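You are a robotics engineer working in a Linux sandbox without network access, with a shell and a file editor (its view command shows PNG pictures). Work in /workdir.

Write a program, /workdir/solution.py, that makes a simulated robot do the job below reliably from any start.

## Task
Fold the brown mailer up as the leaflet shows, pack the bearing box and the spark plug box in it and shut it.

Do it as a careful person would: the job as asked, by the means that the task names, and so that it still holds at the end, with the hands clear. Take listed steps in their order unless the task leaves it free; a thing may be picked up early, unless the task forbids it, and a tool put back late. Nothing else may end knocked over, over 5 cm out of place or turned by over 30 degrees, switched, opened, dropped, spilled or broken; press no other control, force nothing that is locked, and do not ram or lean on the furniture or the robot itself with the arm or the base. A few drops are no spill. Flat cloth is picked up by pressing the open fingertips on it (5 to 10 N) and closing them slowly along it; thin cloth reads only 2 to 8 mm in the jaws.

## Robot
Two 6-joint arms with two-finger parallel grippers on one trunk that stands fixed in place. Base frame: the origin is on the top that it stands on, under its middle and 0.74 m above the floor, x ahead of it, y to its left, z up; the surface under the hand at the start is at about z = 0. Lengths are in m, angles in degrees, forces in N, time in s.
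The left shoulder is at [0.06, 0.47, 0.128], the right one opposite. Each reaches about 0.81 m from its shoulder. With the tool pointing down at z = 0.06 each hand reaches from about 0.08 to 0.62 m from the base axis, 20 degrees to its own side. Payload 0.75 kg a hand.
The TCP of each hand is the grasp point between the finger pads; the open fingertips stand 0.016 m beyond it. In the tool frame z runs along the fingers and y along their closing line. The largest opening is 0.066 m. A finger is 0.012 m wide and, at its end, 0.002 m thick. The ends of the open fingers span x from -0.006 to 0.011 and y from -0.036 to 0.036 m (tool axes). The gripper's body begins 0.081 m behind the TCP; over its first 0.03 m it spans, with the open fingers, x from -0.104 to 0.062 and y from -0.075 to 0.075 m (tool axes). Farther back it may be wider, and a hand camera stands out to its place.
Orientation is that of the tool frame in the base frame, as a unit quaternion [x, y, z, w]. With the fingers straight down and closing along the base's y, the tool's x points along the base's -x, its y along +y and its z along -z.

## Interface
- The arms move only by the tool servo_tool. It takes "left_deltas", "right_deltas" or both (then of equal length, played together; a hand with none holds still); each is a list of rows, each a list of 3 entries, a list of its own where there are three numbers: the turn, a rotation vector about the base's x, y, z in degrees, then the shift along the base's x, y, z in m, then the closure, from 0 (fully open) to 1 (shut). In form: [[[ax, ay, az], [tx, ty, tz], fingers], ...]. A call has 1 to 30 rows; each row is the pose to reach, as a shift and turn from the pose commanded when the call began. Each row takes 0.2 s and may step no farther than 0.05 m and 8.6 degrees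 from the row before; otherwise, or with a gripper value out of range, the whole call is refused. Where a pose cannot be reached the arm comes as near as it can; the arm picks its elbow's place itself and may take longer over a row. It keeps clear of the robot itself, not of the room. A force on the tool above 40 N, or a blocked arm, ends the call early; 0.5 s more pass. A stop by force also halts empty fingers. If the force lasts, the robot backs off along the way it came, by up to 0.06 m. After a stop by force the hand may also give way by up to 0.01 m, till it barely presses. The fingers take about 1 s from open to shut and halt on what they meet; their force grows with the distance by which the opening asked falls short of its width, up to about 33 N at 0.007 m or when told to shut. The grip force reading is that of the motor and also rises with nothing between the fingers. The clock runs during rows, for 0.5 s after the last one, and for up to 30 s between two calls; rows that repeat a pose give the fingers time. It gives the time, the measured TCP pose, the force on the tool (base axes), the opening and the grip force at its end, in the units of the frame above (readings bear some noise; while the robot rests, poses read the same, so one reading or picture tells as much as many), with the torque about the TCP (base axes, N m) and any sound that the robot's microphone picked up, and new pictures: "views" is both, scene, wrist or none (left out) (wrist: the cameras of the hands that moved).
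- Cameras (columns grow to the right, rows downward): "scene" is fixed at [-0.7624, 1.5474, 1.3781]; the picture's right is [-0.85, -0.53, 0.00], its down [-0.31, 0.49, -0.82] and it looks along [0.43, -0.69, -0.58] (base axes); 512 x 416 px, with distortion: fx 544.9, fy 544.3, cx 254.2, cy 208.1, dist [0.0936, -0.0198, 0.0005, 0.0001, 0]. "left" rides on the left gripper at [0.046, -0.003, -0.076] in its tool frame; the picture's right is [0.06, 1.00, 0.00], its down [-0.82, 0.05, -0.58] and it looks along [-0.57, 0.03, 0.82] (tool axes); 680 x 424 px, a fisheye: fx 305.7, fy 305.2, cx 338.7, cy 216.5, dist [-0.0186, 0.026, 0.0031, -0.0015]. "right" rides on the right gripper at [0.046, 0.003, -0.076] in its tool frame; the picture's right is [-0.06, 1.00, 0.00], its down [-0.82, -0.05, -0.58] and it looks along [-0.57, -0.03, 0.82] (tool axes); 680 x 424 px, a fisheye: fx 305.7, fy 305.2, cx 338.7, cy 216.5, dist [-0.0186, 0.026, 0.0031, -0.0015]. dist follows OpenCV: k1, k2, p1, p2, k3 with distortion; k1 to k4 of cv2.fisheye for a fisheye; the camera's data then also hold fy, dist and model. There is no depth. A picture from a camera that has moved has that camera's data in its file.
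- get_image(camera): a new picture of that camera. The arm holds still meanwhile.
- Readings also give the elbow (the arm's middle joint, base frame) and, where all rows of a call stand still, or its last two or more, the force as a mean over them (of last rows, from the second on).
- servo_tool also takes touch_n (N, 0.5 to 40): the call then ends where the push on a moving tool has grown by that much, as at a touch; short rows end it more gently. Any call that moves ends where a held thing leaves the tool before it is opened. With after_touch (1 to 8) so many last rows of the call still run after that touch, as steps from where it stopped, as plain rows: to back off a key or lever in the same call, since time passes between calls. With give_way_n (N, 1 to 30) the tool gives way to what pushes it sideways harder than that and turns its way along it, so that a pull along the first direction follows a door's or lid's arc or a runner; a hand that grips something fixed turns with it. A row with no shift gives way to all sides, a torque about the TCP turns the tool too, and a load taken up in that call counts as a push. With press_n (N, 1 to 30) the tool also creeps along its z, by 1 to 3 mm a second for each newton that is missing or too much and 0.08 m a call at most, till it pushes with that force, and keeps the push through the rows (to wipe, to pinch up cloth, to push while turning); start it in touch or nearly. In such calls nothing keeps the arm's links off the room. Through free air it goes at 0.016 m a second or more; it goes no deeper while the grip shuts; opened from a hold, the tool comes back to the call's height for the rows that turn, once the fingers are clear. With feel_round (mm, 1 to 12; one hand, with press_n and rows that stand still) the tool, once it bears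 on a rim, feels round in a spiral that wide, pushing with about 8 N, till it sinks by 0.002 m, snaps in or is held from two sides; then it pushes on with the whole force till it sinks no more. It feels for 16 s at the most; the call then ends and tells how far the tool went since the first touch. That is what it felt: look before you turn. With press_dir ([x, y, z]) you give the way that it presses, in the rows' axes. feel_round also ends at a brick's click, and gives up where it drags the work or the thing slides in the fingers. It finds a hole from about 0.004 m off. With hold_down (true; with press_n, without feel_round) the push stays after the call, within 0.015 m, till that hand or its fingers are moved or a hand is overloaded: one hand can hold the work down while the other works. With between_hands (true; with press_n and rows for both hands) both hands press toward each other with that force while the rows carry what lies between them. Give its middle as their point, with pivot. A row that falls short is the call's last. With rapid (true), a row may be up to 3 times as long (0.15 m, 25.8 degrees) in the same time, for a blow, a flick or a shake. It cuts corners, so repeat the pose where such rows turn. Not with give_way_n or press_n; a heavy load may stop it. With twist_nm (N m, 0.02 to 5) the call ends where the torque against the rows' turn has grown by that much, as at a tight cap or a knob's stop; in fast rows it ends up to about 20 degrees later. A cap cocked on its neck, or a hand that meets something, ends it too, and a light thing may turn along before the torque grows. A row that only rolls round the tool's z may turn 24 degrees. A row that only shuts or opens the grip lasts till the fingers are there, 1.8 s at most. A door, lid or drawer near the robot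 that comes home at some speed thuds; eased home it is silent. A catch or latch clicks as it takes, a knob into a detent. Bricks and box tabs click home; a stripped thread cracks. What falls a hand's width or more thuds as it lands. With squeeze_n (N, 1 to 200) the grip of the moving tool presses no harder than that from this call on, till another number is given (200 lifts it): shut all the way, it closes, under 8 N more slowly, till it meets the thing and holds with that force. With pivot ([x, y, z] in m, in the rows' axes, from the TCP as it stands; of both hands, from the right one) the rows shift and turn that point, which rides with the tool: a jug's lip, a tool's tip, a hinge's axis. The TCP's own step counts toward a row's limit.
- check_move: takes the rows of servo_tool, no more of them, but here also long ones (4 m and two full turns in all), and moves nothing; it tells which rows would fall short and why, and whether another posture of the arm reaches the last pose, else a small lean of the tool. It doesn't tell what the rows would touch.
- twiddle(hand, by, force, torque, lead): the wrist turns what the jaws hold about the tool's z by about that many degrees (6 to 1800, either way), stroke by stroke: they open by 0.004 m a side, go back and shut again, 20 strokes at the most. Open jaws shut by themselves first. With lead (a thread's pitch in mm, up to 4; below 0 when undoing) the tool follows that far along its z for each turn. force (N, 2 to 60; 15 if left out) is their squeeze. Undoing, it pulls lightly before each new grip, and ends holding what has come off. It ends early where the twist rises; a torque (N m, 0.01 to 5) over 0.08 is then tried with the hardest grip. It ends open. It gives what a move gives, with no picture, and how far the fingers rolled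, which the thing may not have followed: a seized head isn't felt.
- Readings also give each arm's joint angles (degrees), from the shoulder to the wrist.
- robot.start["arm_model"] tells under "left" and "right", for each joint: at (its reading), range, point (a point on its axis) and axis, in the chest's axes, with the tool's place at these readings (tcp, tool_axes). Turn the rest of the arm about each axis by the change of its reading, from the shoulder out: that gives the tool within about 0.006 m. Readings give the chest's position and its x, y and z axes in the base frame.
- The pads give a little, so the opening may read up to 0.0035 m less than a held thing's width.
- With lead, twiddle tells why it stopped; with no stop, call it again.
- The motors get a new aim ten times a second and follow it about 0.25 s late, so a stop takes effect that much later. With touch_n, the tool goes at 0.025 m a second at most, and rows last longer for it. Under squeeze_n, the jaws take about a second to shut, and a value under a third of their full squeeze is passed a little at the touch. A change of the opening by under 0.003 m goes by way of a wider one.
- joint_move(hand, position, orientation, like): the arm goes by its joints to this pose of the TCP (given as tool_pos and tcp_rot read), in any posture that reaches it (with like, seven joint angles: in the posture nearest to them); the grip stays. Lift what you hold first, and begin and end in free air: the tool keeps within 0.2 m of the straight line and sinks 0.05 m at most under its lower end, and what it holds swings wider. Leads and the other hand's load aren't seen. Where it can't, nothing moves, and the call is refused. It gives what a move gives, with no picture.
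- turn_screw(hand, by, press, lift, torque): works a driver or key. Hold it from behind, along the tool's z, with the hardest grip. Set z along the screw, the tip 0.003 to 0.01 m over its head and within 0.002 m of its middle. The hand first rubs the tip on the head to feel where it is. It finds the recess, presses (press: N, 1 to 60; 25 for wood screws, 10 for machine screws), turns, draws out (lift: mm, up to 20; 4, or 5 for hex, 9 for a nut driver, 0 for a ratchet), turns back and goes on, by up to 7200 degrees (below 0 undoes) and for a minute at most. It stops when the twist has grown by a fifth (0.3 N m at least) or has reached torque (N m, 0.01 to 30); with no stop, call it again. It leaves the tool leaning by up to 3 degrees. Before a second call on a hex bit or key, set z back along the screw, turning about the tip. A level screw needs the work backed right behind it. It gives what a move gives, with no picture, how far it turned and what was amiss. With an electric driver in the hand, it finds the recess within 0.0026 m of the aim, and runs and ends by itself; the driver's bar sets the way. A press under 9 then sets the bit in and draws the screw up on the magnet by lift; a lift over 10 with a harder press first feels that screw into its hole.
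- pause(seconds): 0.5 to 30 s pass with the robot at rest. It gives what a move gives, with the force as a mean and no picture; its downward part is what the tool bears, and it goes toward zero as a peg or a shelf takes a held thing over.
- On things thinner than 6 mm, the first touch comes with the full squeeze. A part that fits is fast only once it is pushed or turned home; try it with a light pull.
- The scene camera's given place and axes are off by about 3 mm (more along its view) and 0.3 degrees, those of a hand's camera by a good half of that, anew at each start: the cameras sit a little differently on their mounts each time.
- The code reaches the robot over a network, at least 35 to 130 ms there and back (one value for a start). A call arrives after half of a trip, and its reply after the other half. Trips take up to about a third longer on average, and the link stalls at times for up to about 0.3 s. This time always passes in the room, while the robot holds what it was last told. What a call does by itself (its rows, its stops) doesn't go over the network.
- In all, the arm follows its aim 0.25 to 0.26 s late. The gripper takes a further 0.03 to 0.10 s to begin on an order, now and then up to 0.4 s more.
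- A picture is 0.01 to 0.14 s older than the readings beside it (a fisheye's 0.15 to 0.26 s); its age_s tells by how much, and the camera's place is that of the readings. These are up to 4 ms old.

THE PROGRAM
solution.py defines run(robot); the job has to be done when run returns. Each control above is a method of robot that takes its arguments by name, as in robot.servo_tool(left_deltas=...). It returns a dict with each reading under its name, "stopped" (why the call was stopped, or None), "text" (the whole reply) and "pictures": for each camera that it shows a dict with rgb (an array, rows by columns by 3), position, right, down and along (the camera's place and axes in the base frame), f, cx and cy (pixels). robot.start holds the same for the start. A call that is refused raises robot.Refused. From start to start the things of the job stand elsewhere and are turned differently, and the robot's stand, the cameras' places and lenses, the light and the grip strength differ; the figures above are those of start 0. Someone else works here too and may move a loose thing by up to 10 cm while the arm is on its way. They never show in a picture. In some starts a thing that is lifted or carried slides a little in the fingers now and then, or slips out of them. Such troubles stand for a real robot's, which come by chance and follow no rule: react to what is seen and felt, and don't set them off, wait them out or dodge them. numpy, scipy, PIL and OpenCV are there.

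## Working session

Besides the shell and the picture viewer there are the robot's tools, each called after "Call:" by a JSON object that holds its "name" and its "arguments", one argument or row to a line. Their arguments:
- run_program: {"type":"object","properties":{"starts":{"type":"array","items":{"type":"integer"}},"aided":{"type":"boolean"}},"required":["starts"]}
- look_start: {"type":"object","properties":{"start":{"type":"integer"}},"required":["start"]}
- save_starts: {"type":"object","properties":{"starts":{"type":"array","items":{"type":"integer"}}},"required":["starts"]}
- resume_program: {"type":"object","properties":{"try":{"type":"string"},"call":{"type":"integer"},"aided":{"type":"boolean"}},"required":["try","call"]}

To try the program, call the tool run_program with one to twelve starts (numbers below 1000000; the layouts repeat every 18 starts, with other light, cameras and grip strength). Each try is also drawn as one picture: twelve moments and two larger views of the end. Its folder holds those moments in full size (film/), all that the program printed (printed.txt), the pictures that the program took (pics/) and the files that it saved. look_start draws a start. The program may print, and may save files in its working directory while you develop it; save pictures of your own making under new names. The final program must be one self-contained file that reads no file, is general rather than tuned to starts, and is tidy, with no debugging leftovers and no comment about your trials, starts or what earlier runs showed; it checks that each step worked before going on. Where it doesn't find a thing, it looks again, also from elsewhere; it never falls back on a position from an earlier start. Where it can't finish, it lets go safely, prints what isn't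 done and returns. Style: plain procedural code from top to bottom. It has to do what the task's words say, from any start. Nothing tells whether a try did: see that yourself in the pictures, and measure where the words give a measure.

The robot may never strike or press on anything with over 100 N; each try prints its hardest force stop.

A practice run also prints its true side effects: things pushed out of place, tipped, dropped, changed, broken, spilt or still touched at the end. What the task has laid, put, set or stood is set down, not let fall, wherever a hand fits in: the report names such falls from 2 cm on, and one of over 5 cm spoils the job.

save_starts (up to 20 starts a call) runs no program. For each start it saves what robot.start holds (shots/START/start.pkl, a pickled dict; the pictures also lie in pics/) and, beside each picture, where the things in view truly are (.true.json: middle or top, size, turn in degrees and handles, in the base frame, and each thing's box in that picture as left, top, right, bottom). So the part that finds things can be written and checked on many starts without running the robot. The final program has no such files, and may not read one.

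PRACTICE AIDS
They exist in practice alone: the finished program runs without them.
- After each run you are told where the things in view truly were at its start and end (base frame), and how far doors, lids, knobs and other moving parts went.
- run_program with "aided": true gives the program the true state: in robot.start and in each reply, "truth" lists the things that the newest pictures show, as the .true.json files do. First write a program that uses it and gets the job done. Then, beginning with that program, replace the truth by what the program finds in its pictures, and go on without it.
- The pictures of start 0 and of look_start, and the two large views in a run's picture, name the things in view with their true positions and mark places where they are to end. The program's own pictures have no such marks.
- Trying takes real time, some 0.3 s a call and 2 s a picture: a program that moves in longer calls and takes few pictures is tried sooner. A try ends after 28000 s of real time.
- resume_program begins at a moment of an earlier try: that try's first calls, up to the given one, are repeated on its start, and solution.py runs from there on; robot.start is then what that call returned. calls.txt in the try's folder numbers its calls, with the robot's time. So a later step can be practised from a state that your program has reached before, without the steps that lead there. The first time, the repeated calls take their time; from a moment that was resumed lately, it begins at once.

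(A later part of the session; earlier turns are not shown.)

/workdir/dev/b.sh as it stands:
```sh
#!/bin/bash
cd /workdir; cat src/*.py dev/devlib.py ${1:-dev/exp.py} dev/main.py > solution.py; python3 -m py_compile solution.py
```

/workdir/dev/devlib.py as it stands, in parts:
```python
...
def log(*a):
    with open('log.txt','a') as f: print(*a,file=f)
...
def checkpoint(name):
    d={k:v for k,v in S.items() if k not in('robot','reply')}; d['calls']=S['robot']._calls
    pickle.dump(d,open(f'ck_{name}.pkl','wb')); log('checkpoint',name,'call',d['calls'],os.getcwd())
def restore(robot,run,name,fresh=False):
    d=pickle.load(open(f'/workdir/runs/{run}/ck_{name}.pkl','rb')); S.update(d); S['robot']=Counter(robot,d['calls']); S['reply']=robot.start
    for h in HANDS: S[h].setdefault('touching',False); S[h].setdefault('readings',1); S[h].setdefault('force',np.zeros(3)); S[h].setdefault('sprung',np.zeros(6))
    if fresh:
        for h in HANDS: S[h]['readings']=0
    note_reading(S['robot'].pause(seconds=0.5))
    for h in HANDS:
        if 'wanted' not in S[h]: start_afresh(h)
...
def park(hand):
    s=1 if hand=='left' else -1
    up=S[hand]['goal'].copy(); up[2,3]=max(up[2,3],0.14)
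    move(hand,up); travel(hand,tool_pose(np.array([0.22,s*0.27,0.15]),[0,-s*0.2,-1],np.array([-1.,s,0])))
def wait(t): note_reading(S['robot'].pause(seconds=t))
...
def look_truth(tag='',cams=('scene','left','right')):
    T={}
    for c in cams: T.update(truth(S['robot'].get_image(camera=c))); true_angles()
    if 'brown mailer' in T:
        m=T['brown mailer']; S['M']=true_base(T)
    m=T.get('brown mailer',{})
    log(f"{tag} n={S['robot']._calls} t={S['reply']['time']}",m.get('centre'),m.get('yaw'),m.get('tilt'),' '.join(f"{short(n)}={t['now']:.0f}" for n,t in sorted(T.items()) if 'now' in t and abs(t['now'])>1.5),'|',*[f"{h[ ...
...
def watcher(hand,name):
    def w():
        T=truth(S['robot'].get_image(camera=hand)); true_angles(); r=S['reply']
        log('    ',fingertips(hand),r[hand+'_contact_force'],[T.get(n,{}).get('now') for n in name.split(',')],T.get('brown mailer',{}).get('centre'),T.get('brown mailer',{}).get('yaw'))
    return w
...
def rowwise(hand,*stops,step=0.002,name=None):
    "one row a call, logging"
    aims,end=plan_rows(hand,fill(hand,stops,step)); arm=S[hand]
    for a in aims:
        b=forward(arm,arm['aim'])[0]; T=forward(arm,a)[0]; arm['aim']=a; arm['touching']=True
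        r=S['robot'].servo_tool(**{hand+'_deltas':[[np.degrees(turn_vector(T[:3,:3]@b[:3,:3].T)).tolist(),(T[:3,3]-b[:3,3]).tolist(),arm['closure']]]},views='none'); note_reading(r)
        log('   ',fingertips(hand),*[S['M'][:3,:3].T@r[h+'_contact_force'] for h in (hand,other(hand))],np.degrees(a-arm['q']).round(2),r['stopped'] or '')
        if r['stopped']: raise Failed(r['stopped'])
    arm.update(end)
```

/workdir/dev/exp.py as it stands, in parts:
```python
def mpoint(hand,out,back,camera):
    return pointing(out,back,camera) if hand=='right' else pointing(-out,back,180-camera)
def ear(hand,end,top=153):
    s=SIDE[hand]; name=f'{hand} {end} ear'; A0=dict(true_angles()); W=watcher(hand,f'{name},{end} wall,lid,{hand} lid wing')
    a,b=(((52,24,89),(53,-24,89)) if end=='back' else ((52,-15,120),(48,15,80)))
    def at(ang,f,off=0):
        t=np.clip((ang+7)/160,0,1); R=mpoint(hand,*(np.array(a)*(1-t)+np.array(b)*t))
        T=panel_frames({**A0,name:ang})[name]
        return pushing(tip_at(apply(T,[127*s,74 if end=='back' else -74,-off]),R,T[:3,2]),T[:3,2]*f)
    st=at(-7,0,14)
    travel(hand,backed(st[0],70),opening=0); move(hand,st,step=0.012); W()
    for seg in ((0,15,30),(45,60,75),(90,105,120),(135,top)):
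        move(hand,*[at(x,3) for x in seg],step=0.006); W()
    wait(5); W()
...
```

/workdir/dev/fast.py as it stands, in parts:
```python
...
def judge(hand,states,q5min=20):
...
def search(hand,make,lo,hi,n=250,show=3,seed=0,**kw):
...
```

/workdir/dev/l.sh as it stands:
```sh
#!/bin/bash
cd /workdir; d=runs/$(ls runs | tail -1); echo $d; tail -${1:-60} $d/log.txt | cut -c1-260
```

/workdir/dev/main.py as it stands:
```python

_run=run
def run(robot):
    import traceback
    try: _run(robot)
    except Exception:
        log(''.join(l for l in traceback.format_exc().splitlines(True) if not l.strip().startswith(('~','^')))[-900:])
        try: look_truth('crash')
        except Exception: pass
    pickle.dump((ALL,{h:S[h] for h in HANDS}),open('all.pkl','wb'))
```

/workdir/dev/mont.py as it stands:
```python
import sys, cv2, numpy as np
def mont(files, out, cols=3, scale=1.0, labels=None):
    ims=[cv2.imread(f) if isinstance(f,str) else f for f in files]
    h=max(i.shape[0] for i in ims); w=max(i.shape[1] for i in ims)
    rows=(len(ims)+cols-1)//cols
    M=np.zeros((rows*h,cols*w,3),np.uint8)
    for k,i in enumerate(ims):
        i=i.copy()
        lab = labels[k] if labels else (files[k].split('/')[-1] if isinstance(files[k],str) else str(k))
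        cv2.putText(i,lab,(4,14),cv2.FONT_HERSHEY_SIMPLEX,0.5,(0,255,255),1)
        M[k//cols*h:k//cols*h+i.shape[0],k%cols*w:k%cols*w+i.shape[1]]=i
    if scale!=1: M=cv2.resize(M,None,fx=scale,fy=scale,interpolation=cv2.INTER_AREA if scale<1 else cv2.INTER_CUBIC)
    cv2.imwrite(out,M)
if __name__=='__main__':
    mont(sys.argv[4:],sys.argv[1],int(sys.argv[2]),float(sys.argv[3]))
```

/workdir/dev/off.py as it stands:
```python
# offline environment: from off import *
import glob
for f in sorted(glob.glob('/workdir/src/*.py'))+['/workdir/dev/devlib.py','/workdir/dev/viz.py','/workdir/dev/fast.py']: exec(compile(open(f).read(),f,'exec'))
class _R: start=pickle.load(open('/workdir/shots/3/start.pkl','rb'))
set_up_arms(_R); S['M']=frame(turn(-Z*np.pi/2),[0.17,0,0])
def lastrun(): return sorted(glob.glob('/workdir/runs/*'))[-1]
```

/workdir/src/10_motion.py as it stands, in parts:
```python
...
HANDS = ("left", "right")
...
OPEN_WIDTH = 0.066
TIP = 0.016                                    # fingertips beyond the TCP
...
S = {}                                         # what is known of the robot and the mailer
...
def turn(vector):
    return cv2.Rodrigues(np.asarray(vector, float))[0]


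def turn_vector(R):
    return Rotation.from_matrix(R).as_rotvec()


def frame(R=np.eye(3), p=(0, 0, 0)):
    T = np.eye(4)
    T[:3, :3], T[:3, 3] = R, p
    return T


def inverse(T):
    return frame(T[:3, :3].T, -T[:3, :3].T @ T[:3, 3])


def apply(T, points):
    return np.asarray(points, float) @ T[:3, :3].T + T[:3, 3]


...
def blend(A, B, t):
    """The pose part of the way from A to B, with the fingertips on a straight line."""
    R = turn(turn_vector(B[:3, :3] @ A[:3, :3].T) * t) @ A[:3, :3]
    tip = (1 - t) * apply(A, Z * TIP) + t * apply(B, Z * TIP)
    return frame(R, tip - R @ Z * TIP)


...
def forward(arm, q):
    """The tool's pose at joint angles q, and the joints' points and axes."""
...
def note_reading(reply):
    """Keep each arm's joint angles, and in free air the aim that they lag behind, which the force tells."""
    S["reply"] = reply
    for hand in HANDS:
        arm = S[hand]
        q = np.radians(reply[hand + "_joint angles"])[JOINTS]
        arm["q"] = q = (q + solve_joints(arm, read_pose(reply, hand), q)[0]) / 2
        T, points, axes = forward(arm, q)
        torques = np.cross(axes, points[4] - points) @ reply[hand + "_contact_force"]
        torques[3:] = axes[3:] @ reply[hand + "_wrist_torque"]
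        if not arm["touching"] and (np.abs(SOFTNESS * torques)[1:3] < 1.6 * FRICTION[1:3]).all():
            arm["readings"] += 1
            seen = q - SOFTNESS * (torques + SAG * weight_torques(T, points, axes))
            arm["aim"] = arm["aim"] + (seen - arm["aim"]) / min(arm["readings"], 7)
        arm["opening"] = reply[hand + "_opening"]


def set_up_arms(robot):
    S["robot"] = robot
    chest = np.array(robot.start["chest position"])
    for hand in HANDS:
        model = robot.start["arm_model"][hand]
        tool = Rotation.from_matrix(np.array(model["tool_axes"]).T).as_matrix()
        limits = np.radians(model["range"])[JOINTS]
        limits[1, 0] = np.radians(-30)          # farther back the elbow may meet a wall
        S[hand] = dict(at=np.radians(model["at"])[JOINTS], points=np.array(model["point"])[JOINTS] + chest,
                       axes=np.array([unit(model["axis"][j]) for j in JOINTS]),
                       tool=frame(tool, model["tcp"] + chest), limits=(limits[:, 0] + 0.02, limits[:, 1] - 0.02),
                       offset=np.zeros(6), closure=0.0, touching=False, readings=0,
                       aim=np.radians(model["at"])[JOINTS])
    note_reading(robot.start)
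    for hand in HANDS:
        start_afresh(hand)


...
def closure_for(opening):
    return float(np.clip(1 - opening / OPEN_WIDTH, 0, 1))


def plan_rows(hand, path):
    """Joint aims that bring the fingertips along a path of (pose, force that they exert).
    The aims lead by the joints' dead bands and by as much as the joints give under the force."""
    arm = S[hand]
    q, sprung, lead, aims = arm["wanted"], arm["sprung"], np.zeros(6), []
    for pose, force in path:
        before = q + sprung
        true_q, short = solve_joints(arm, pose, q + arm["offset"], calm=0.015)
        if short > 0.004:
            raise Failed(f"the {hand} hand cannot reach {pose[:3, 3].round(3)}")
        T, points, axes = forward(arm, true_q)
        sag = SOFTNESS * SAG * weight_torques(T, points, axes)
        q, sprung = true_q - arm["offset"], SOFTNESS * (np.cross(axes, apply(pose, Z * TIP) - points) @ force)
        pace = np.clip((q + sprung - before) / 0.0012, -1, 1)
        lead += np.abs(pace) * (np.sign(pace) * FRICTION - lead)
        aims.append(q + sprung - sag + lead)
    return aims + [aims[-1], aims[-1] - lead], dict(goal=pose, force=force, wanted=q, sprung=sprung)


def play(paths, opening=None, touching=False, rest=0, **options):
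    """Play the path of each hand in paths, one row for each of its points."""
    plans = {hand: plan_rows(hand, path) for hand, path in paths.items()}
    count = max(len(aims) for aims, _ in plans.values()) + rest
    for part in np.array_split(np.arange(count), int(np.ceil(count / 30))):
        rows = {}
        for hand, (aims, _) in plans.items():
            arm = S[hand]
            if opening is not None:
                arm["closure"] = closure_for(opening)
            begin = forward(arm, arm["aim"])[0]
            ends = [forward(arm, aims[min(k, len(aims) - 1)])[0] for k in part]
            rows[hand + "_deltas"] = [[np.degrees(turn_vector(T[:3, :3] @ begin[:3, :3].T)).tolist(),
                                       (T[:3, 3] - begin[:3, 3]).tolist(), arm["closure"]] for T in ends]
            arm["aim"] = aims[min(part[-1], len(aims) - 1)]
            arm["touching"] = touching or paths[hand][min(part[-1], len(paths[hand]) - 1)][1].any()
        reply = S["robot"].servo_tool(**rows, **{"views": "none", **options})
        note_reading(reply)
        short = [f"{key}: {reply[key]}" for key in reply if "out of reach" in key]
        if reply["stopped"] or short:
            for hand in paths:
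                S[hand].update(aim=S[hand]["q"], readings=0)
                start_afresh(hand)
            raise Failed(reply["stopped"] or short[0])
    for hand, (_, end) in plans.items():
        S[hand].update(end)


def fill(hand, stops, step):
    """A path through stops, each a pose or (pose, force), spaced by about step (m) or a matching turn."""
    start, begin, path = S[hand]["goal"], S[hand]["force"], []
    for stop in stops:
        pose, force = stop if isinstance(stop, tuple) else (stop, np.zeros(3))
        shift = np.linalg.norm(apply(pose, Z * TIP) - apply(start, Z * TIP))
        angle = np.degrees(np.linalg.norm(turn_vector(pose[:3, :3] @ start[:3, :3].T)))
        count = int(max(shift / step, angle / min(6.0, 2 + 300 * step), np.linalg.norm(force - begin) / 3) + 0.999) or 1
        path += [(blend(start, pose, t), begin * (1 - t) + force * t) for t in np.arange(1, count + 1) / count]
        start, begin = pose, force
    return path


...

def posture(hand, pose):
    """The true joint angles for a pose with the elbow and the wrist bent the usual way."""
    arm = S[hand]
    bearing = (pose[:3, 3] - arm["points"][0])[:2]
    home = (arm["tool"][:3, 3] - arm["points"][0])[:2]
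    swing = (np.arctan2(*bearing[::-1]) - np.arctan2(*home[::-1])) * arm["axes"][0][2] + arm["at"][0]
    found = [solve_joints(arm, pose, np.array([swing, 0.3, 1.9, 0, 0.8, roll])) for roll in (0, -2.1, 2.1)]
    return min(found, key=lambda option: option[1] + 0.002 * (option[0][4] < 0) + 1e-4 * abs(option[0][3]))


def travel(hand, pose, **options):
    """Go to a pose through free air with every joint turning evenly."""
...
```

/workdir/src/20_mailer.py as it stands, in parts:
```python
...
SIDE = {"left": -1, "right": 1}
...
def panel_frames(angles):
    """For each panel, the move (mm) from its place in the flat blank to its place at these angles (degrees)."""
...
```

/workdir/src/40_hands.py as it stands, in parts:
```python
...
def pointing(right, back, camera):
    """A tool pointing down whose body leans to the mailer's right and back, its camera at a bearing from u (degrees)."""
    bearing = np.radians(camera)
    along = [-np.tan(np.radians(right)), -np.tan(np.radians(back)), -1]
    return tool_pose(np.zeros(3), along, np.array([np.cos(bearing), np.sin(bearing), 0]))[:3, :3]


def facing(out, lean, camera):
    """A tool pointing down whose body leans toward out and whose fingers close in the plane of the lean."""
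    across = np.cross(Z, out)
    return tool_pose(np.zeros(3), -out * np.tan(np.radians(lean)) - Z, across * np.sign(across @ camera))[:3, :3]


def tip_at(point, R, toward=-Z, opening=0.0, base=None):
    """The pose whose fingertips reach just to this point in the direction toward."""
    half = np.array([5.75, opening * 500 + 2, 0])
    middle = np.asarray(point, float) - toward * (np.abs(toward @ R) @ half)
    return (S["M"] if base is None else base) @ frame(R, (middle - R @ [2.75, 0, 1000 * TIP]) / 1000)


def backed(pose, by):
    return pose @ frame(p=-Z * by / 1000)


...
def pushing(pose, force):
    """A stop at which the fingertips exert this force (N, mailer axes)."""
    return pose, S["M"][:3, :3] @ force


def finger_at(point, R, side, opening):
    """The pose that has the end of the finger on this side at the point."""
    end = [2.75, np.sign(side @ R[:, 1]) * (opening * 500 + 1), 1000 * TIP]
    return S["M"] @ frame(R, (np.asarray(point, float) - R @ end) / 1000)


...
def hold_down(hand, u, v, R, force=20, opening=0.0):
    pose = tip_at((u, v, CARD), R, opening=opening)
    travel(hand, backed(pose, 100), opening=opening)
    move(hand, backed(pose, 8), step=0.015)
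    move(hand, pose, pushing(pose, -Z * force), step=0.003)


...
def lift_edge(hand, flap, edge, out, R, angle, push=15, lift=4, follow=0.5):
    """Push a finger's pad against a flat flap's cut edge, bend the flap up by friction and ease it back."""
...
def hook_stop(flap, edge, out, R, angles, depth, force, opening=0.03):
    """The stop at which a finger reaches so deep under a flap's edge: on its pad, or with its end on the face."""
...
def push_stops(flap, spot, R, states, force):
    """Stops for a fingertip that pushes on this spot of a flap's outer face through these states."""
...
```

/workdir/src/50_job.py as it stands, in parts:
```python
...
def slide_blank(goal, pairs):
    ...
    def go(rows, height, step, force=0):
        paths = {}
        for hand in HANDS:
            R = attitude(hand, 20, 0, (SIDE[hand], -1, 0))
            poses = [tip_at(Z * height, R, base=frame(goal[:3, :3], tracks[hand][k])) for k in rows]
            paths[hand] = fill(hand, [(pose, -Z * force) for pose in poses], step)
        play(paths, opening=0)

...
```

```bash
cd /workdir && dev/l.sh 70
```

```text
runs/044_start7
start n=242 t=413.2 [0.21, 0.053, 0.002] -93.0 0 lbe=-7 lfe=-6 lid=13 rbe=-7 | l:[-0.6  0.8 -0.1] r:[0.1 0.2 1.1]
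slid n=251 t=426.1 [0.248, 0.006, 0.002] -91.0 0 lbe=-7 lfe=-6 lid=13 rbe=-7 rfe=-6 | l:[ 0.7 -0.5 -2.4] r:[-0.2 -1.2 -4.3]
placed n=254 t=426.1 [0.248, 0.006, 0.002] -91.0 0 lbe=-7 lfe=-6 lid=13 rbe=-7 rfe=-6 | l:[ 0.7 -0.5 -2.4] r:[-0.2 -1.2 -4.3]
checkpoint p call 254 /workdir/runs/044_start7
     [124.3  83.4  15.8] [-3.7, -3.3, 0.7] [-6.7, 82.9, 13.3, 1.1] [0.247, 0.006, 0.002] -91.0
     [125.5  41.   17. ] [-0.7, -1.4, -2.4] [37.3, 87.2, 13.3, 1.1] [0.247, 0.006, 0.002] -91.0
     [103.   23.   20.5] [4.2, 0.8, -0.1] [76.5, 86.5, 13.3, 1.1] [0.247, 0.006, 0.002] -91.0
     [76.  25.  22.6] [-2.9, -4.5, -1.4] [117.4, 79.6, 13.3, 1.1] [0.247, 0.006, 0.002] -91.0
     [61.3 39.  22.6] [-0.6, -0.8, 2.5] [147.4, 70.6, 13.3, 1.1] [0.247, 0.006, 0.002] -91.0
     [61. 39. 23.] [0.2, -1.0, 2.1] [147.3, 70.5, 13.3, 1.1] [0.247, 0.006, 0.002] -91.0
     [104.9  22.2  18.6] [0.0, 1.8, -2.5] [86.2, 70.9, 13.3, 1.1] [0.247, 0.006, 0.002] -91.0
     [159.7  24.1  64.3] [1.0, 3.7, -4.9] [86.2, 70.9, 13.3, 1.1] [0.247, 0.006, 0.002] -91.0
     [125.  -83.6  16. ] [-0.1, 0.4, 1.3] [-6.4, 83.0, 13.3, None] [0.247, 0.006, 0.002] -91.0
     [125.9 -44.8  21.9] [-4.5, -3.4, 0.2] [29.3, 86.0, 13.3, None] [0.247, 0.006, 0.002] -91.0
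     [103.5 -25.   24.8] [-1.9, -0.8, 1.3] [74.0, 86.1, 13.3, None] [0.247, 0.006, 0.002] -91.0
     [ 74.9 -26.8  24.7] [0.7, -2.2, 2.3] [123.7, 83.6, 13.3, None] [0.247, 0.006, 0.002] -91.0
     [ 59.1 -39.2  22.3] [0.9, 0.3, 1.1] [153.8, 73.8, 13.3, None] [0.247, 0.006, 0.002] -91.0
     [ 59.3 -39.4  22.2] [1.7, 0.3, 1.9] [153.9, 73.8, 13.3, None] [0.247, 0.006, 0.002] -91.0
     [104.7 -24.6  20. ] [5.0, 2.6, -3.3] [90.2, 73.8, 13.3, None] [0.247, 0.006, 0.002] -91.0
     [158.2 -24.9  67.1] [1.8, 4.4, -1.8] [90.2, 73.8, 13.3, None] [0.247, 0.006, 0.002] -91.0
ears n=298 t=502.2 [0.247, 0.006, 0.002] -91.0 0 bw=71 fw=74 lbe=-7 lfe=-6 lid=13 rbe=86 rfe=90 | l:[ 0.   1.3 -1.8] r:[-0.9 -0.6 -1. ]
     [-124.2   86.3   10.5] [4.9, -1.6, 0.1] [-6.7, 71.0, 13.2, 1.1] [0.247, 0.006, 0.002] -91.0
     [-125.5   46.3   19.5] [-2.3, 1.6, -3.6] [27.6, 85.7, 13.2, 1.1] [0.247, 0.006, 0.002] -91.0
     [-108.1   33.1   25. ] [5.3, 9.2, -5.0] [66.0, 88.6, 11.9, 4.7] [0.25, 0.004, 0.002] -93.0
     [-74.5  32.6  30.3] [1.4, -0.9, -0.2] [112.2, 75.5, 10.6, 7.1] [0.253, 0.001, 0.002] -95.0
     [-60.2  44.   24.6] [-0.9, 3.7, -0.2] [140.7, 72.1, 10.6, 7.1] [0.253, 0.001, 0.002] -95.0
     [-60.   44.6  24.9] [-0.6, 2.4, -0.5] [141.0, 71.9, 10.6, 7.1] [0.253, 0.001, 0.002] -95.0
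     [-103.6   28.7   29.1] [-1.6, 0.1, 1.3] [82.3, 72.0, None, 7.1] [0.253, 0.001, 0.002] -95.0
     [-159.9   26.4   67.9] [-2.7, -1.1, -4.4] [82.3, 72.0, None, 7.1] [0.253, 0.001, 0.002] -95.0
     [-123.8  -85.8   11.7] [-0.7, -0.9, 0.3] [-6.4, 73.8, 10.6, None] [0.253, 0.001, 0.002] -95.0
     [-124.1  -47.6   23.6] [0.0, -3.2, 0.7] [9.7, 87.0, 10.6, None] [0.253, 0.001, 0.002] -95.0
     [-103.1  -29.    27.8] [-4.8, 3.2, -2.6] [67.5, 92.4, 10.6, None] [0.253, 0.001, 0.002] -95.0
     [-75.4 -29.6  27.9] [-0.6, 0.6, 1.3] [135.8, 73.3, 10.6, None] [0.253, 0.001, 0.002] -95.0
     [-60.3 -43.5  23.4] [-3.7, 4.8, 0.0] [171.7, 69.1, 10.6, None] [0.253, 0.001, 0.002] -95.0
     [-59.7 -43.6  24.2] [-1.5, 2.3, -0.3] [171.1, 69.1, 10.6, None] [0.253, 0.001, 0.002] -95.0
     [-104.4  -27.7   26.7] [1.2, -1.9, -2.1] [100.8, 69.0, 10.6, None] [0.253, 0.001, 0.002] -95.0
     [-157.5  -27.8   73.2] [-0.1, -3.4, -1.7] [100.8, 69.0, 10.6, None] [0.253, 0.001, 0.002] -95.0
ears n=349 t=598.6 [0.253, 0.001, 0.002] -95.0 0 bw=72 fw=69 lbe=82 lfe=101 lid=11 rbe=86 rfe=90 | l:[ 0.2 -0.2  0.3] r:[ 2.3 -5.4 -3.3]
parked n=359 t=622.2 [0.253, 0.002, 0.002] -95.0 0 lbe=82 lfe=101 llw=7 lid=11 rbe=86 rfe=90 | l:[-0.5  0.2 -0.1] r:[0.6 0.  1.2]
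checkpoint c call 359 /workdir/runs/044_start7
```

```bash
cd /workdir && ls runs/044_start7/pics/*left.png | tr '\n' ' ' | sed 's/runs.044_start7.pics.//g'; python3 dev/mont.py view/a.png 3 0.8 $(ls runs/044_start7/pics/*left.png | tail -18 | head -6)
```

```text
291_left.png 300_left.png 303_left.png 350_left.png 369_left.png 371_left.png 373_left.png 376_left.png 378_left.png 380_left.png 382_left.png 384_left.png 387_left.png 389_left.png 391_left.png 393_left.png 395_left.png 398_left.png 400_left.png 402_left.png 404_left.png 414_left.png 
```

View /workdir/view/a.png

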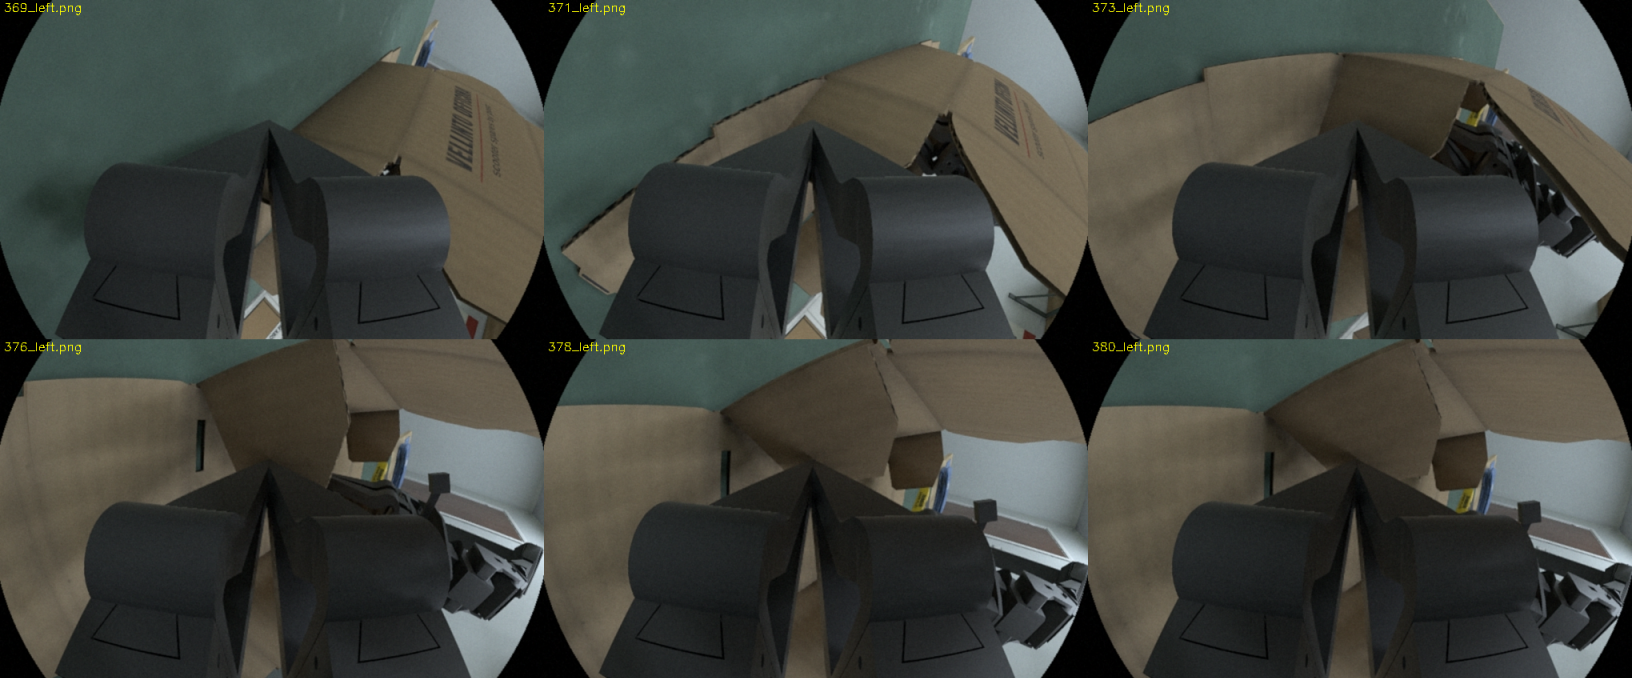

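```bash
cd /workdir && python3 - <<'E'
import re
p='src/10_motion.py'; s=open(p).read()
s=s.replace('''    for pose, force in path:
        before''','''    for pose, force, _ in path:
        before''')
s=s.replace('''def play(paths, opening=None, touching=False, rest=0, **options):''','''def play(paths, touching=False, rest=0, **options):''')
s=s.replace('''            arm = S[hand]
            if opening is not None:
                arm["closure"] = closure_for(opening)
            begin = forward(arm, arm["aim"])[0]
            ends = [forward(arm, aims[min(k, len(aims) - 1)])[0] for k in part]
            rows[hand + "_deltas"] = [[np.degrees(turn_vector(T[:3, :3] @ begin[:3, :3].T)).tolist(),
                                       (T[:3, 3] - begin[:3, 3]).tolist(), arm["closure"]] for T in ends]
''','''            arm, path = S[hand], paths[hand]
            begin = forward(arm, arm["aim"])[0]
            rows[hand + "_deltas"] = []
            for k in part:
                opening = path[min(k, len(path) - 1)][2]
                if abs(opening - arm["asked"]) > 0.0032 or k >= len(path) - 1:
                    arm["asked"] = opening
                T = forward(arm, aims[min(k, len(aims) - 1)])[0]
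                rows[hand + "_deltas"].append([np.degrees(turn_vector(T[:3, :3] @ begin[:3, :3].T)).tolist(),
                                               (T[:3, 3] - begin[:3, 3]).tolist(), closure_for(arm["asked"])])
''')
s=s.replace('''paths[hand][min(part[-1], len(paths[hand]) - 1)][1].any()''','''path[min(part[-1], len(path) - 1)][1].any()''')
s=s.replace('closure=0.0,','asked=OPEN_WIDTH,')
a=s.index('def fill('); b=s.index('def posture(')
s=s[:a]+'''def fill(hand, stops, step, opening=None):
    """A path through stops, spaced by about step (m) or a matching turn.
    A stop is a pose, with the force that the fingertips exert there and the opening if these are given."""
    last, path = (S[hand]["goal"], S[hand]["force"], S[hand]["asked"] if opening is None else opening), []
    for stop in stops:
        stop = stop if isinstance(stop, tuple) else (stop, np.zeros(3))
        stop = (*stop, last[2])[:3]
        shift = np.linalg.norm(apply(stop[0], Z * TIP) - apply(last[0], Z * TIP))
        angle = np.degrees(np.linalg.norm(turn_vector(stop[0][:3, :3] @ last[0][:3, :3].T)))
        count = int(max(shift / step, angle / min(6.0, 2 + 300 * step), np.linalg.norm(stop[1] - last[1]) / 3) + 0.999) or 1
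        path += [(blend(last[0], stop[0], t), last[1] * (1 - t) + stop[1] * t, last[2] * (1 - t) + stop[2] * t)
                 for t in np.arange(1, count + 1) / count]
        last = stop
    return path


def move(hand, *stops, step=0.025, opening=None, **options):
    play({hand: fill(hand, stops, step, opening)}, **options)


'''+s[b:]
open(p,'w').write(s)
p='src/50_job.py'; s=open(p).read()
s=s.replace("for pose in poses], step)","for pose in poses], step, 0.0)").replace("play(paths, opening=0)","play(paths)")
open(p,'w').write(s)
p='dev/devlib.py'; s=open(p).read()
s=s.replace("    for h in HANDS: S[h].setdefault('touching',False);","    for h in HANDS: S[h].setdefault('asked',OPEN_WIDTH*(1-S[h].get('closure',0))); S[h].setdefault('touching',False);")
s=s.replace("arm['closure']]","closure_for(arm['asked'])]")
s+='''
def mpoint(hand,out,back,camera):
    return pointing(out,back,camera) if hand=='right' else pointing(-out,back,180-camera)
def pitched(hand,lean,front):
    "fingers closing in the u-z plane, camera toward the lid, leaning out and to the front"
    return facing(SIDE[hand]*X,lean,Y)@turn(Y*np.radians(front))
def side_angles(hand,o,t,i): return {f'{hand} outer wall':o,f'{hand} wall top':t,f'{hand} inner wall':i}
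def side_stop(hand,o,al,R,opening,f,d=42,v=-8,t=10):
    s=SIDE[hand]; T=panel_frames(side_angles(hand,o,t,al-t))[f'{hand} inner wall']
    return (*pushing(finger_at(apply(T,[s*(163.2+d),v,-1]),R,-s*X,opening),T[:3,2]*f),opening)
def pinch_stop(hand,lean,opening,z=28,v=-8,front=15,u=96,f=(0,0,0)):
    s=SIDE[hand]; return (*pushing(finger_at([s*u,v,z],pitched(hand,lean,front),s*X,opening),np.array(f)*[s,1,1]),opening)
'''
open(p,'w').write(s)
E
cat > dev/t16.py <<'E'
from off import *
S['M']=frame(turn(-Z*np.pi/2),[0.25,0.0,0])
A0={'back wall':84,'lid':13,'front wall':83,'left front ear':88,'left back ear':88,'right front ear':88,'right back ear':88}
print(pitched('right',30,15).round(2)*100,pitched('left',30,15).round(2)*100)
h='right'; H=tip_at((0,0,3),mpoint('left',27,-17,88)); ims=[]
for fr in (15,-15):
  for o,al,lean,op in ((3,45,42,0),(35,55,42,0),(60,65,42,0.03),(90,70,45,0.064),(90,92,45,0.064)):
    A={**A0,**side_angles(h,o,10,al-10)}; p=side_stop(h,o,al,pitched(h,lean,fr),op,0)[0]
    print(fr,o,al,judge(h,[(p,op,A,H,0)]),judge('left',[(H,0,A,None,0)])[0], finger_at and (1000*apply(inverse(S['M'])@p,[[0.00275,k*(op/2+.001),TIP] for k in(1,-1)])).round().tolist())
  for al,lean,op in ((92,45,0.064),(120,30,0.048),(150,15,0.028),(175,0,0.012)):
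    A={**A0,**side_angles(h,90,10,al-10)}; p=pinch_stop(h,lean,op,front=fr)[0]
    print(fr,al,judge(h,[(p,op,A,H,0)]), (1000*apply(inverse(S['M'])@p,[[0.00275,k*(op/2+.001),TIP] for k in(1,-1)])).round().tolist())
E
cd dev; python3 t16.py
```

```text
[[ 13.  87. -48.]
 [ 97.   0.  26.]
 [ 22. -50. -84.]] [[-13.  87.  48.]
 [ 97.   0.  26.]
 [ 22.  50. -84.]]
15 3 45 ((np.float64(-7.878433432734791), 'finger-1/right inner wall'), [array([ 48.,  -9., 154., 116.,  15., 122.])]) (np.float64(-5.9639434814453125), 'rail/left front ear') [[194.0, -8.0, 35.0], [193.0, -8.0, 36.0]]
15 35 55 ((np.float64(-4.046475611709953), 'straight'), [array([  55.,  -13.,  144.,   57.,   11., -172.])]) (np.float64(-5.9639434814453125), 'rail/left front ear') [[154.0, -8.0, 83.0], [152.0, -8.0, 85.0]]
15 60 65 ((np.float64(-7.190204383358797), 'straight'), [array([  60.,   -8.,  138.,   41.,    9., -153.])]) (np.float64(-5.9639434814453125), 'rail/left front ear') [[129.0, -8.0, 77.0], [105.0, -8.0, 98.0]]
15 90 70 ((np.float64(-12.600141560194938), 'straight'), [array([ 63.,   1., 135., 122.,   5., 130.])]) (np.float64(-5.9639434814453125), 'rail/left front ear') [[100.0, -8.0, 41.0], [53.0, -8.0, 88.0]]
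15 90 92 ((np.float64(-9.317413815515515), 'straight'), [array([ 64.,   4., 135., 146.,   7., 105.])]) (np.float64(-5.9639434814453125), 'rail/left front ear') [[97.0, -8.0, 26.0], [50.0, -8.0, 72.0]]
15 92 ((np.float64(-10.03548222156266), 'straight'), [array([ 64.,   4., 134., 144.,   7., 108.])]) [[96.0, -8.0, 28.0], [49.0, -8.0, 75.0]]
15 120 ((np.float64(3.285995708178908), 'straight'), [array([ 67.,   6., 125., -11.,  16., -99.])]) [[96.0, -8.0, 28.0], [53.0, -8.0, 53.0]]
15 150 ((np.float64(6.378826904296875), 'rail/rail*'), [array([ 70.,  11., 116., -16.,  35., -97.])]) [[96.0, -8.0, 28.0], [67.0, -8.0, 36.0]]
15 175 ((np.float64(-5.889533996582031), 'rail/rail*'), [array([ 72.,  18., 105., -18.,  54., -98.])]) [[96.0, -8.0, 28.0], [82.0, -8.0, 28.0]]
-15 3 45 ((np.float64(-8.782035011244806), 'finger-1/right inner wall'), [array([ 30.,   4., 136.,  61.,  52., 159.])]) (np.float64(-5.9639434814453125), 'rail/left front ear') [[194.0, -8.0, 35.0], [193.0, -8.0, 36.0]]
-15 35 55 ((np.float64(0.0), 'limit'), [array([ 37.,   0., 129.,  57.,  54., 174.])]) (np.float64(-5.9639434814453125), 'rail/left front ear') [[154.0, -8.0, 83.0], [152.0, -8.0, 85.0]]
-15 60 65 ((np.float64(-25.074573485569253), 'reach'), [array([ 42.,   4., 124.,  57.,  51., 174.])]) (np.float64(-5.9639434814453125), 'rail/left front ear') [[129.0, -8.0, 77.0], [105.0, -8.0, 98.0]]
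-15 90 70 ((np.float64(-8.778182983398438), 'cam/right lid wing'), [array([ 46.,  11., 121.,  65.,  46., 173.])]) (np.float64(-5.9639434814453125), 'rail/left front ear') [[100.0, -8.0, 41.0], [53.0, -8.0, 88.0]]
-15 90 92 ((np.float64(-8.760902404785156), 'cam/right lid wing'), [array([ 47.,  13., 121.,  68.,  45., 170.])]) (np.float64(-5.9639434814453125), 'rail/left front ear') [[97.0, -8.0, 26.0], [50.0, -8.0, 72.0]]
-15 92 ((np.float64(-7.887077331542969), 'cam/right lid wing'), [array([ 47.,  13., 121.,  68.,  45., 170.])]) [[96.0, -8.0, 28.0], [49.0, -8.0, 75.0]]
-15 120 ((np.float64(-0.8307571411132812), 'cam/right lid wing'), [array([  51.,   15.,  112.,   43.,   48., -161.])]) [[96.0, -8.0, 28.0], [53.0, -8.0, 53.0]]
-15 150 ((np.float64(-1.3565292358398438), 'cam/right lid wing'), [array([  55.,   19.,  103.,   25.,   57., -141.])]) [[96.0, -8.0, 28.0], [67.0, -8.0, 36.0]]
-15 175 ((np.float64(-26.5), 'wrist/tuck flap'), [array([  58.,   25.,   92.,   13.,   71., -127.])]) [[96.0, -8.0, 28.0], [82.0, -8.0, 28.0]]
```

```bash
cd /workdir/dev && cat > t16.py <<'E'
from off import *
S['M']=frame(turn(-Z*np.pi/2),[0.25,0.0,0])
A0={'back wall':84,'lid':13,'front wall':83,'left front ear':88,'left back ear':88,'right front ear':88,'right back ear':88}
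h='right'; W=[]
for o,al,lean,op in ((3,45,42,0),(35,55,42,0),(60,65,42,0.03),(90,70,45,0.064),(90,92,45,0.064)):
    A={**A0,**side_angles(h,o,10,al-10)}; p=side_stop(h,o,al,pitched(h,lean,-2),op,0,v=-20)[0]; W.append((p,op,A))
for al,lean,op,fr in ((92,45,0.064,-2),(120,30,0.048,0),(150,15,0.028,5),(175,0,0.012,8)):
    A={**A0,**side_angles(h,90,10,al-10)}; p=pinch_stop(h,lean,op,front=fr,v=-20)[0]; W.append((p,op,A))
for p,op,A in W: print(judge(h,[(p,op,A,None,0)]))
for seed,r in enumerate((90,180)):
  search('left',lambda u,v,a,b,r:[(tip_at((u,v,3),pointing(a,b,r)),0,A,p,op) for p,op,A in W[4:8]],(-15,-25,-45,-25,r-45),(10,25,-5,10,r+45),n=300,show=2,seed=seed)
E
export OMP_NUM_THREADS=1 OPENBLAS_NUM_THREADS=1; python3 t16.py | sed 's/np.float64//'
```

```text
(((-9.3390149948518), 'finger-1/right inner wall'), [array([ 37.,  -5., 147.,  74.,  35., 154.])])
(((-19.085072087846523), 'reach'), [array([ 45.,  -9., 138.,  60.,  35., 174.])])
(((0.0), 'limit'), [array([  50.,   -5.,  132.,   58.,   32., -174.])])
(((3.977016523894353), 'limit'), [array([ 54.,   4., 130.,  73.,  28., 171.])])
(((9.063261032104492), 'cam/right lid wing'), [array([ 54.,   7., 130.,  79.,  27., 165.])])
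(((8.737258911132812), 'cam/right lid wing'), [array([ 55.,   6., 130.,  78.,  27., 166.])])
(((11.421180725097656), 'cam/right lid wing'), [array([  60.,    8.,  121.,   32.,   28., -146.])])
(((16.83511156410954), 'finger+1/right inner wall'), [array([  66.,   11.,  113.,    2.,   40., -115.])])
(((5.932476481311761), 'finger+1/right wall top'), [array([  70.,   18.,  103.,   -9.,   57., -105.])])
10.8 finger+1/front wall [-14. -10. -22.  -5.  71.] [  67.   22.  105.    8.   31. -136.] [  67.   22.  105.    8.   31. -136.]
10.6 rail/left front ear [-14. -10. -22.  -5.  72.] [  67.   22.  105.    8.   31. -135.] [  67.   22.  105.    8.   31. -135.]
6.6 finger-1/front wall [ -5. -12. -19.  -5. 135.] [ 68.  25. 100.   4.  37. -71.] [ 68.  25. 100.   4.  37. -71.]
6.6 finger-1/front wall [ -5. -12. -19.  -5. 135.] [ 68.  25. 100.   4.  37. -71.] [ 68.  25. 100.   4.  37. -71.]
```

```bash
cd /workdir && cat > dev/exp.py <<'E'
def erect(hand,end):
    s=SIDE[hand]; name=end+' wall'; W=watcher(hand,'front wall,back wall,lid')
    R=mpoint(hand,25,25,270) if end=='back' else mpoint(hand,30,-30,180+45)
    spot=(60*s,100 if end=='back' else -100)
    st=push_stops(name,spot,R,[{name:a} for a in (45,70,80,92)],0)
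    travel(hand,backed(st[0][0],60),opening=0); move(hand,st[0],step=0.012); W()
    move(hand,*st[1:-1],pushing(st[-1][0],Y*(-3 if end=='back' else 3)),step=0.005); W()
    move(hand,*st[::-1],step=0.008); W(); move(hand,backed(st[0][0],60))
def run(robot):
    restore(robot,'044_start7','c',True); look_truth('start')
    h='right'; s=1; o='left'
    hold_down(o,-10*s,-5,mpoint(o,20,-8,100),18)
    erect(h,'back'); park(h); erect(h,'front'); park(h); look_truth('erect'); checkpoint('e')
    flap=f'{h} inner wall'; W=S['watch']=watcher(h,f'{h} outer wall,{h} wall top,{h} inner wall')
    R=facing(s*X,22,-Y)@turn(Y*np.radians(10)); log(R)
    lift_edge(h,flap,(224.5*s,0),s*X,R,50,15,4,0); W()
    del S['watch']; checkpoint('l')
    R=facing(s*X,38,-Y)@turn(Y*np.radians(5))
    def st(o,al,f,depth=18): return hook_stop(flap,(224.5*s,0),s*X,R,side_angles(h,o,al/5,al*0.8),depth,f)
    move(h,st(2,20,0,-12),step=0.008); W()
    for x in ((2,22,0),(10,40,3),(30,52,3),(50,58,3),(70,62,3),(90,66,3)):
        move(h,st(*x),step=0.006); W()
    wait(4); look_truth('up',('scene',))
    move(h,st(70,55,1),st(50,45,0),st(35,35,0),step=0.008); W()
    move(h,backed(S[h]['goal'],50)); look_truth('free'); checkpoint('c')
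E
dev/b.sh
```

```text
(no output)
```

Call:
{"name": "resume_program", "arguments": {
  "try": "runs/044_start7",
  "call": 359,
  "aided": true
}}

```text
start 7: the program ran to its end; ended at 681 s after 31 calls; force stops 0; side effects: mailer is still touched; picture: runs/045_start7/film.png
truly, at the start (base frame, m): brown mailer middle [0.175, 0.055, 0.002], turned 107.0 degrees; bearing box middle [0.296, 0.347, 0.009], turned -43.0 degrees; brown mailer inside top [0.171, 0.053, 0.003], turned 107.0 degrees; spark plug box middle [0.167, -0.367, 0.011], turned 121.0 degrees; brown mailer left front ear middle [0.291, -0.03, 0.002], turned to -0.0 degrees (shut 90.0, open 0.0); brown mailer left wall top middle [0.222, -0.098, 0.002], turned to 0.0 degrees (shut 90.0, open 0.0); brown mailer left inner wall middle [0.232, -0.131, 0.002], turned to 0.0 degrees (shut 90.0, open 0.0); brown mailer left outer wall middle [0.211, -0.065, 0.002], turned to -0.0 degrees (shut 90.0, open 0.0); brown mailer right front ear middle [0.224, 0.19, 0.002], turned to -0.0 degrees (shut 90.0, open 0.0); brown mailer front wall middle [0.259, 0.08, 0.002], turned to 0.0 degrees (shut 90.0, open 0.0); brown mailer left back ear middle [0.126, -0.081, 0.002], turned to 0.0 degrees (shut 90.0, open 0.0); brown mailer right wall top middle [0.128, 0.207, 0.002], turned to 0.0 degrees (shut 90.0, open 0.0); brown mailer right outer wall middle [0.138, 0.174, 0.002], turned to -0.0 degrees (shut 90.0, open 0.0); brown mailer right inner wall middle [0.118, 0.24, 0.002], turned to 0.0 degrees (shut 90.0, open 0.0); brown mailer back wall middle [0.09, 0.029, 0.002], turned to -0.0 degrees (shut 90.0, open 0.0); brown mailer left lid wing middle [0.038, -0.097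, 0.002], turned to 0.0 degrees (shut 90.0, open 0.0)
truly, at the end (base frame, m): brown mailer middle [0.252, 0.003, 0.002], turned -94.0 degrees; bearing box middle [0.296, 0.347, 0.009], turned -43.0 degrees; brown mailer inside top [0.256, 0.003, 0.003], turned -94.0 degrees; spark plug box middle [0.167, -0.367, 0.011], turned 121.0 degrees; brown mailer front wall middle [0.193, 0.008, 0.033], turned to 84.3 degrees (shut 90.0, open 0.0); brown mailer left front ear middle [0.224, 0.091, 0.034], turned to 100.7 degrees (shut 90.0, open 0.0); brown mailer back wall middle [0.33, -0.003, 0.025], turned to 48.6 degrees (shut 90.0, open 0.0); brown mailer right front ear middle [0.211, -0.084, 0.034], turned to 90.0 degrees (shut 90.0, open 0.0); brown mailer left back ear middle [0.317, 0.092, 0.041], turned to 82.2 degrees (shut 90.0, open 0.0); brown mailer left outer wall middle [0.262, 0.128, 0.002], turned to 0.2 degrees (shut 90.0, open 0.0); brown mailer right back ear middle [0.303, -0.096, 0.04], turned to 78.0 degrees (shut 90.0, open 0.0); brown mailer right outer wall middle [0.243, -0.121, 0.002], turned to 0.3 degrees (shut 90.0, open 0.0); brown mailer left wall top middle [0.265, 0.163, 0.002], turned to -0.2 degrees (shut 90.0, open 0.0); brown mailer lid middle [0.379, -0.006, 0.096], turned to 9.8 degrees (shut 90.0, open 0.0); brown mailer right wall top middle [0.24, -0.156, 0.002], turned to -0.1 degrees (shut 90.0, open 0.0); brown mailer right inner wall middle [0.237, -0.19, 0.002], turned to 0.0 degrees (shut 90.0, open 0.0)
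truly, parts that move: brown mailer left front ear turns from 90 (shut) to 0 (open) degrees: -0 at the start, -6.4 to 171.7 on the way, 100.7 at the end; brown mailer left wall top turns from 90 (shut) to 0 (open) degrees: 0 at the start, -0.2 to 0 on the way, -0.2 at the end; brown mailer left inner wall turns from 90 (shut) to 0 (open) degrees: 0 at the start, 0 to 0.2 on the way, -0 at the end; brown mailer left outer wall turns from 90 (shut) to 0 (open) degrees: -0 at the start, -0 to 0.4 on the way, 0.2 at the end; brown mailer right front ear turns from 90 (shut) to 0 (open) degrees: -0 at the start, -6.4 to 153.9 on the way, 90 at the end; brown mailer front wall turns from 90 (shut) to 0 (open) degrees: 0 at the start, 0 to 92.4 on the way, 84.3 at the end; brown mailer left back ear turns from 90 (shut) to 0 (open) degrees: 0 at the start, -6.8 to 141 on the way, 82.2 at the end; brown mailer right wall top turns from 90 (shut) to 0 (open) degrees: 0 at the start, -0.1 to 0.9 on the way, -0.1 at the end
```

```bash
cd /workdir && dev/l.sh 70
```

```text
runs/045_start7
start n=363 t=623.5 [0.253, 0.002, 0.002] -95.0 0 lbe=82 lfe=101 llw=7 lid=11 rfe=90 | l:[-0.6  0.1 -0.2] r:[0.6 0.1 1.2]
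     [60.1 92.2 27.1] [0.0, 0.1, 0.4] [69.1, 32.3, 9.5] [0.253, 0.003, 0.002] -94.0
     [60.  55.4 37. ] [-1.1, -1.0, -3.8] [69.1, 46.1, 9.8] [0.252, 0.003, 0.002] -94.0
     [59.8 90.5 26.9] [-3.6, -2.4, 0.2] [69.1, 32.6, 9.8] [0.252, 0.003, 0.002] -94.0
     [ 59.8 -91.2  28.1] [0.9, -3.1, 1.8] [69.1, 48.6, 9.8] [0.252, 0.003, 0.002] -94.0
     [ 59.2 -61.5  42.3] [-1.7, 10.3, -2.0] [92.4, 48.6, 9.8] [0.252, 0.003, 0.002] -94.0
     [ 62.5 -91.   28.4] [-0.6, -9.5, 0.2] [84.3, 48.6, 9.8] [0.252, 0.003, 0.002] -94.0
Traceback (most recent call last):
  File "solution.py", line 642, in run
    try: _run(robot)
  File "solution.py", line 625, in run
    erect(h,'back'); park(h); erect(h,'front'); park(h); look_truth('erect'); checkpoint('e')
  File "solution.py", line 550, in park
    move(hand,up); travel(hand,tool_pose(np.array([0.22,s*0.27,0.15]),[0,-s*0.2,-1],np.array([-1.,s,0])))
  File "solution.py", line 229, in move
    play({hand: fill(hand, stops, step, opening)}, **options)
  File "solution.py", line 183, in play
    plans = {hand: plan_rows(hand, path) for hand, path in paths.items()}
  File "solution.py", line 171, in plan_rows
    raise Failed(f"the {hand} hand cannot reach {pose[:3, 3].round(3)}")
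<run_path>.Failed: the right hand cannot reach [ 0.1 -0.1  0.1]

crash n=390 t=680.7 [0.252, 0.003, 0.002] -94.0 0 bw=49 fw=84 lbe=82 lfe=101 lid=10 rbe=78 rfe=90 | l:[-0.3  1.6 -1.5] r:[-0.7 -0.5 -3.6]
```

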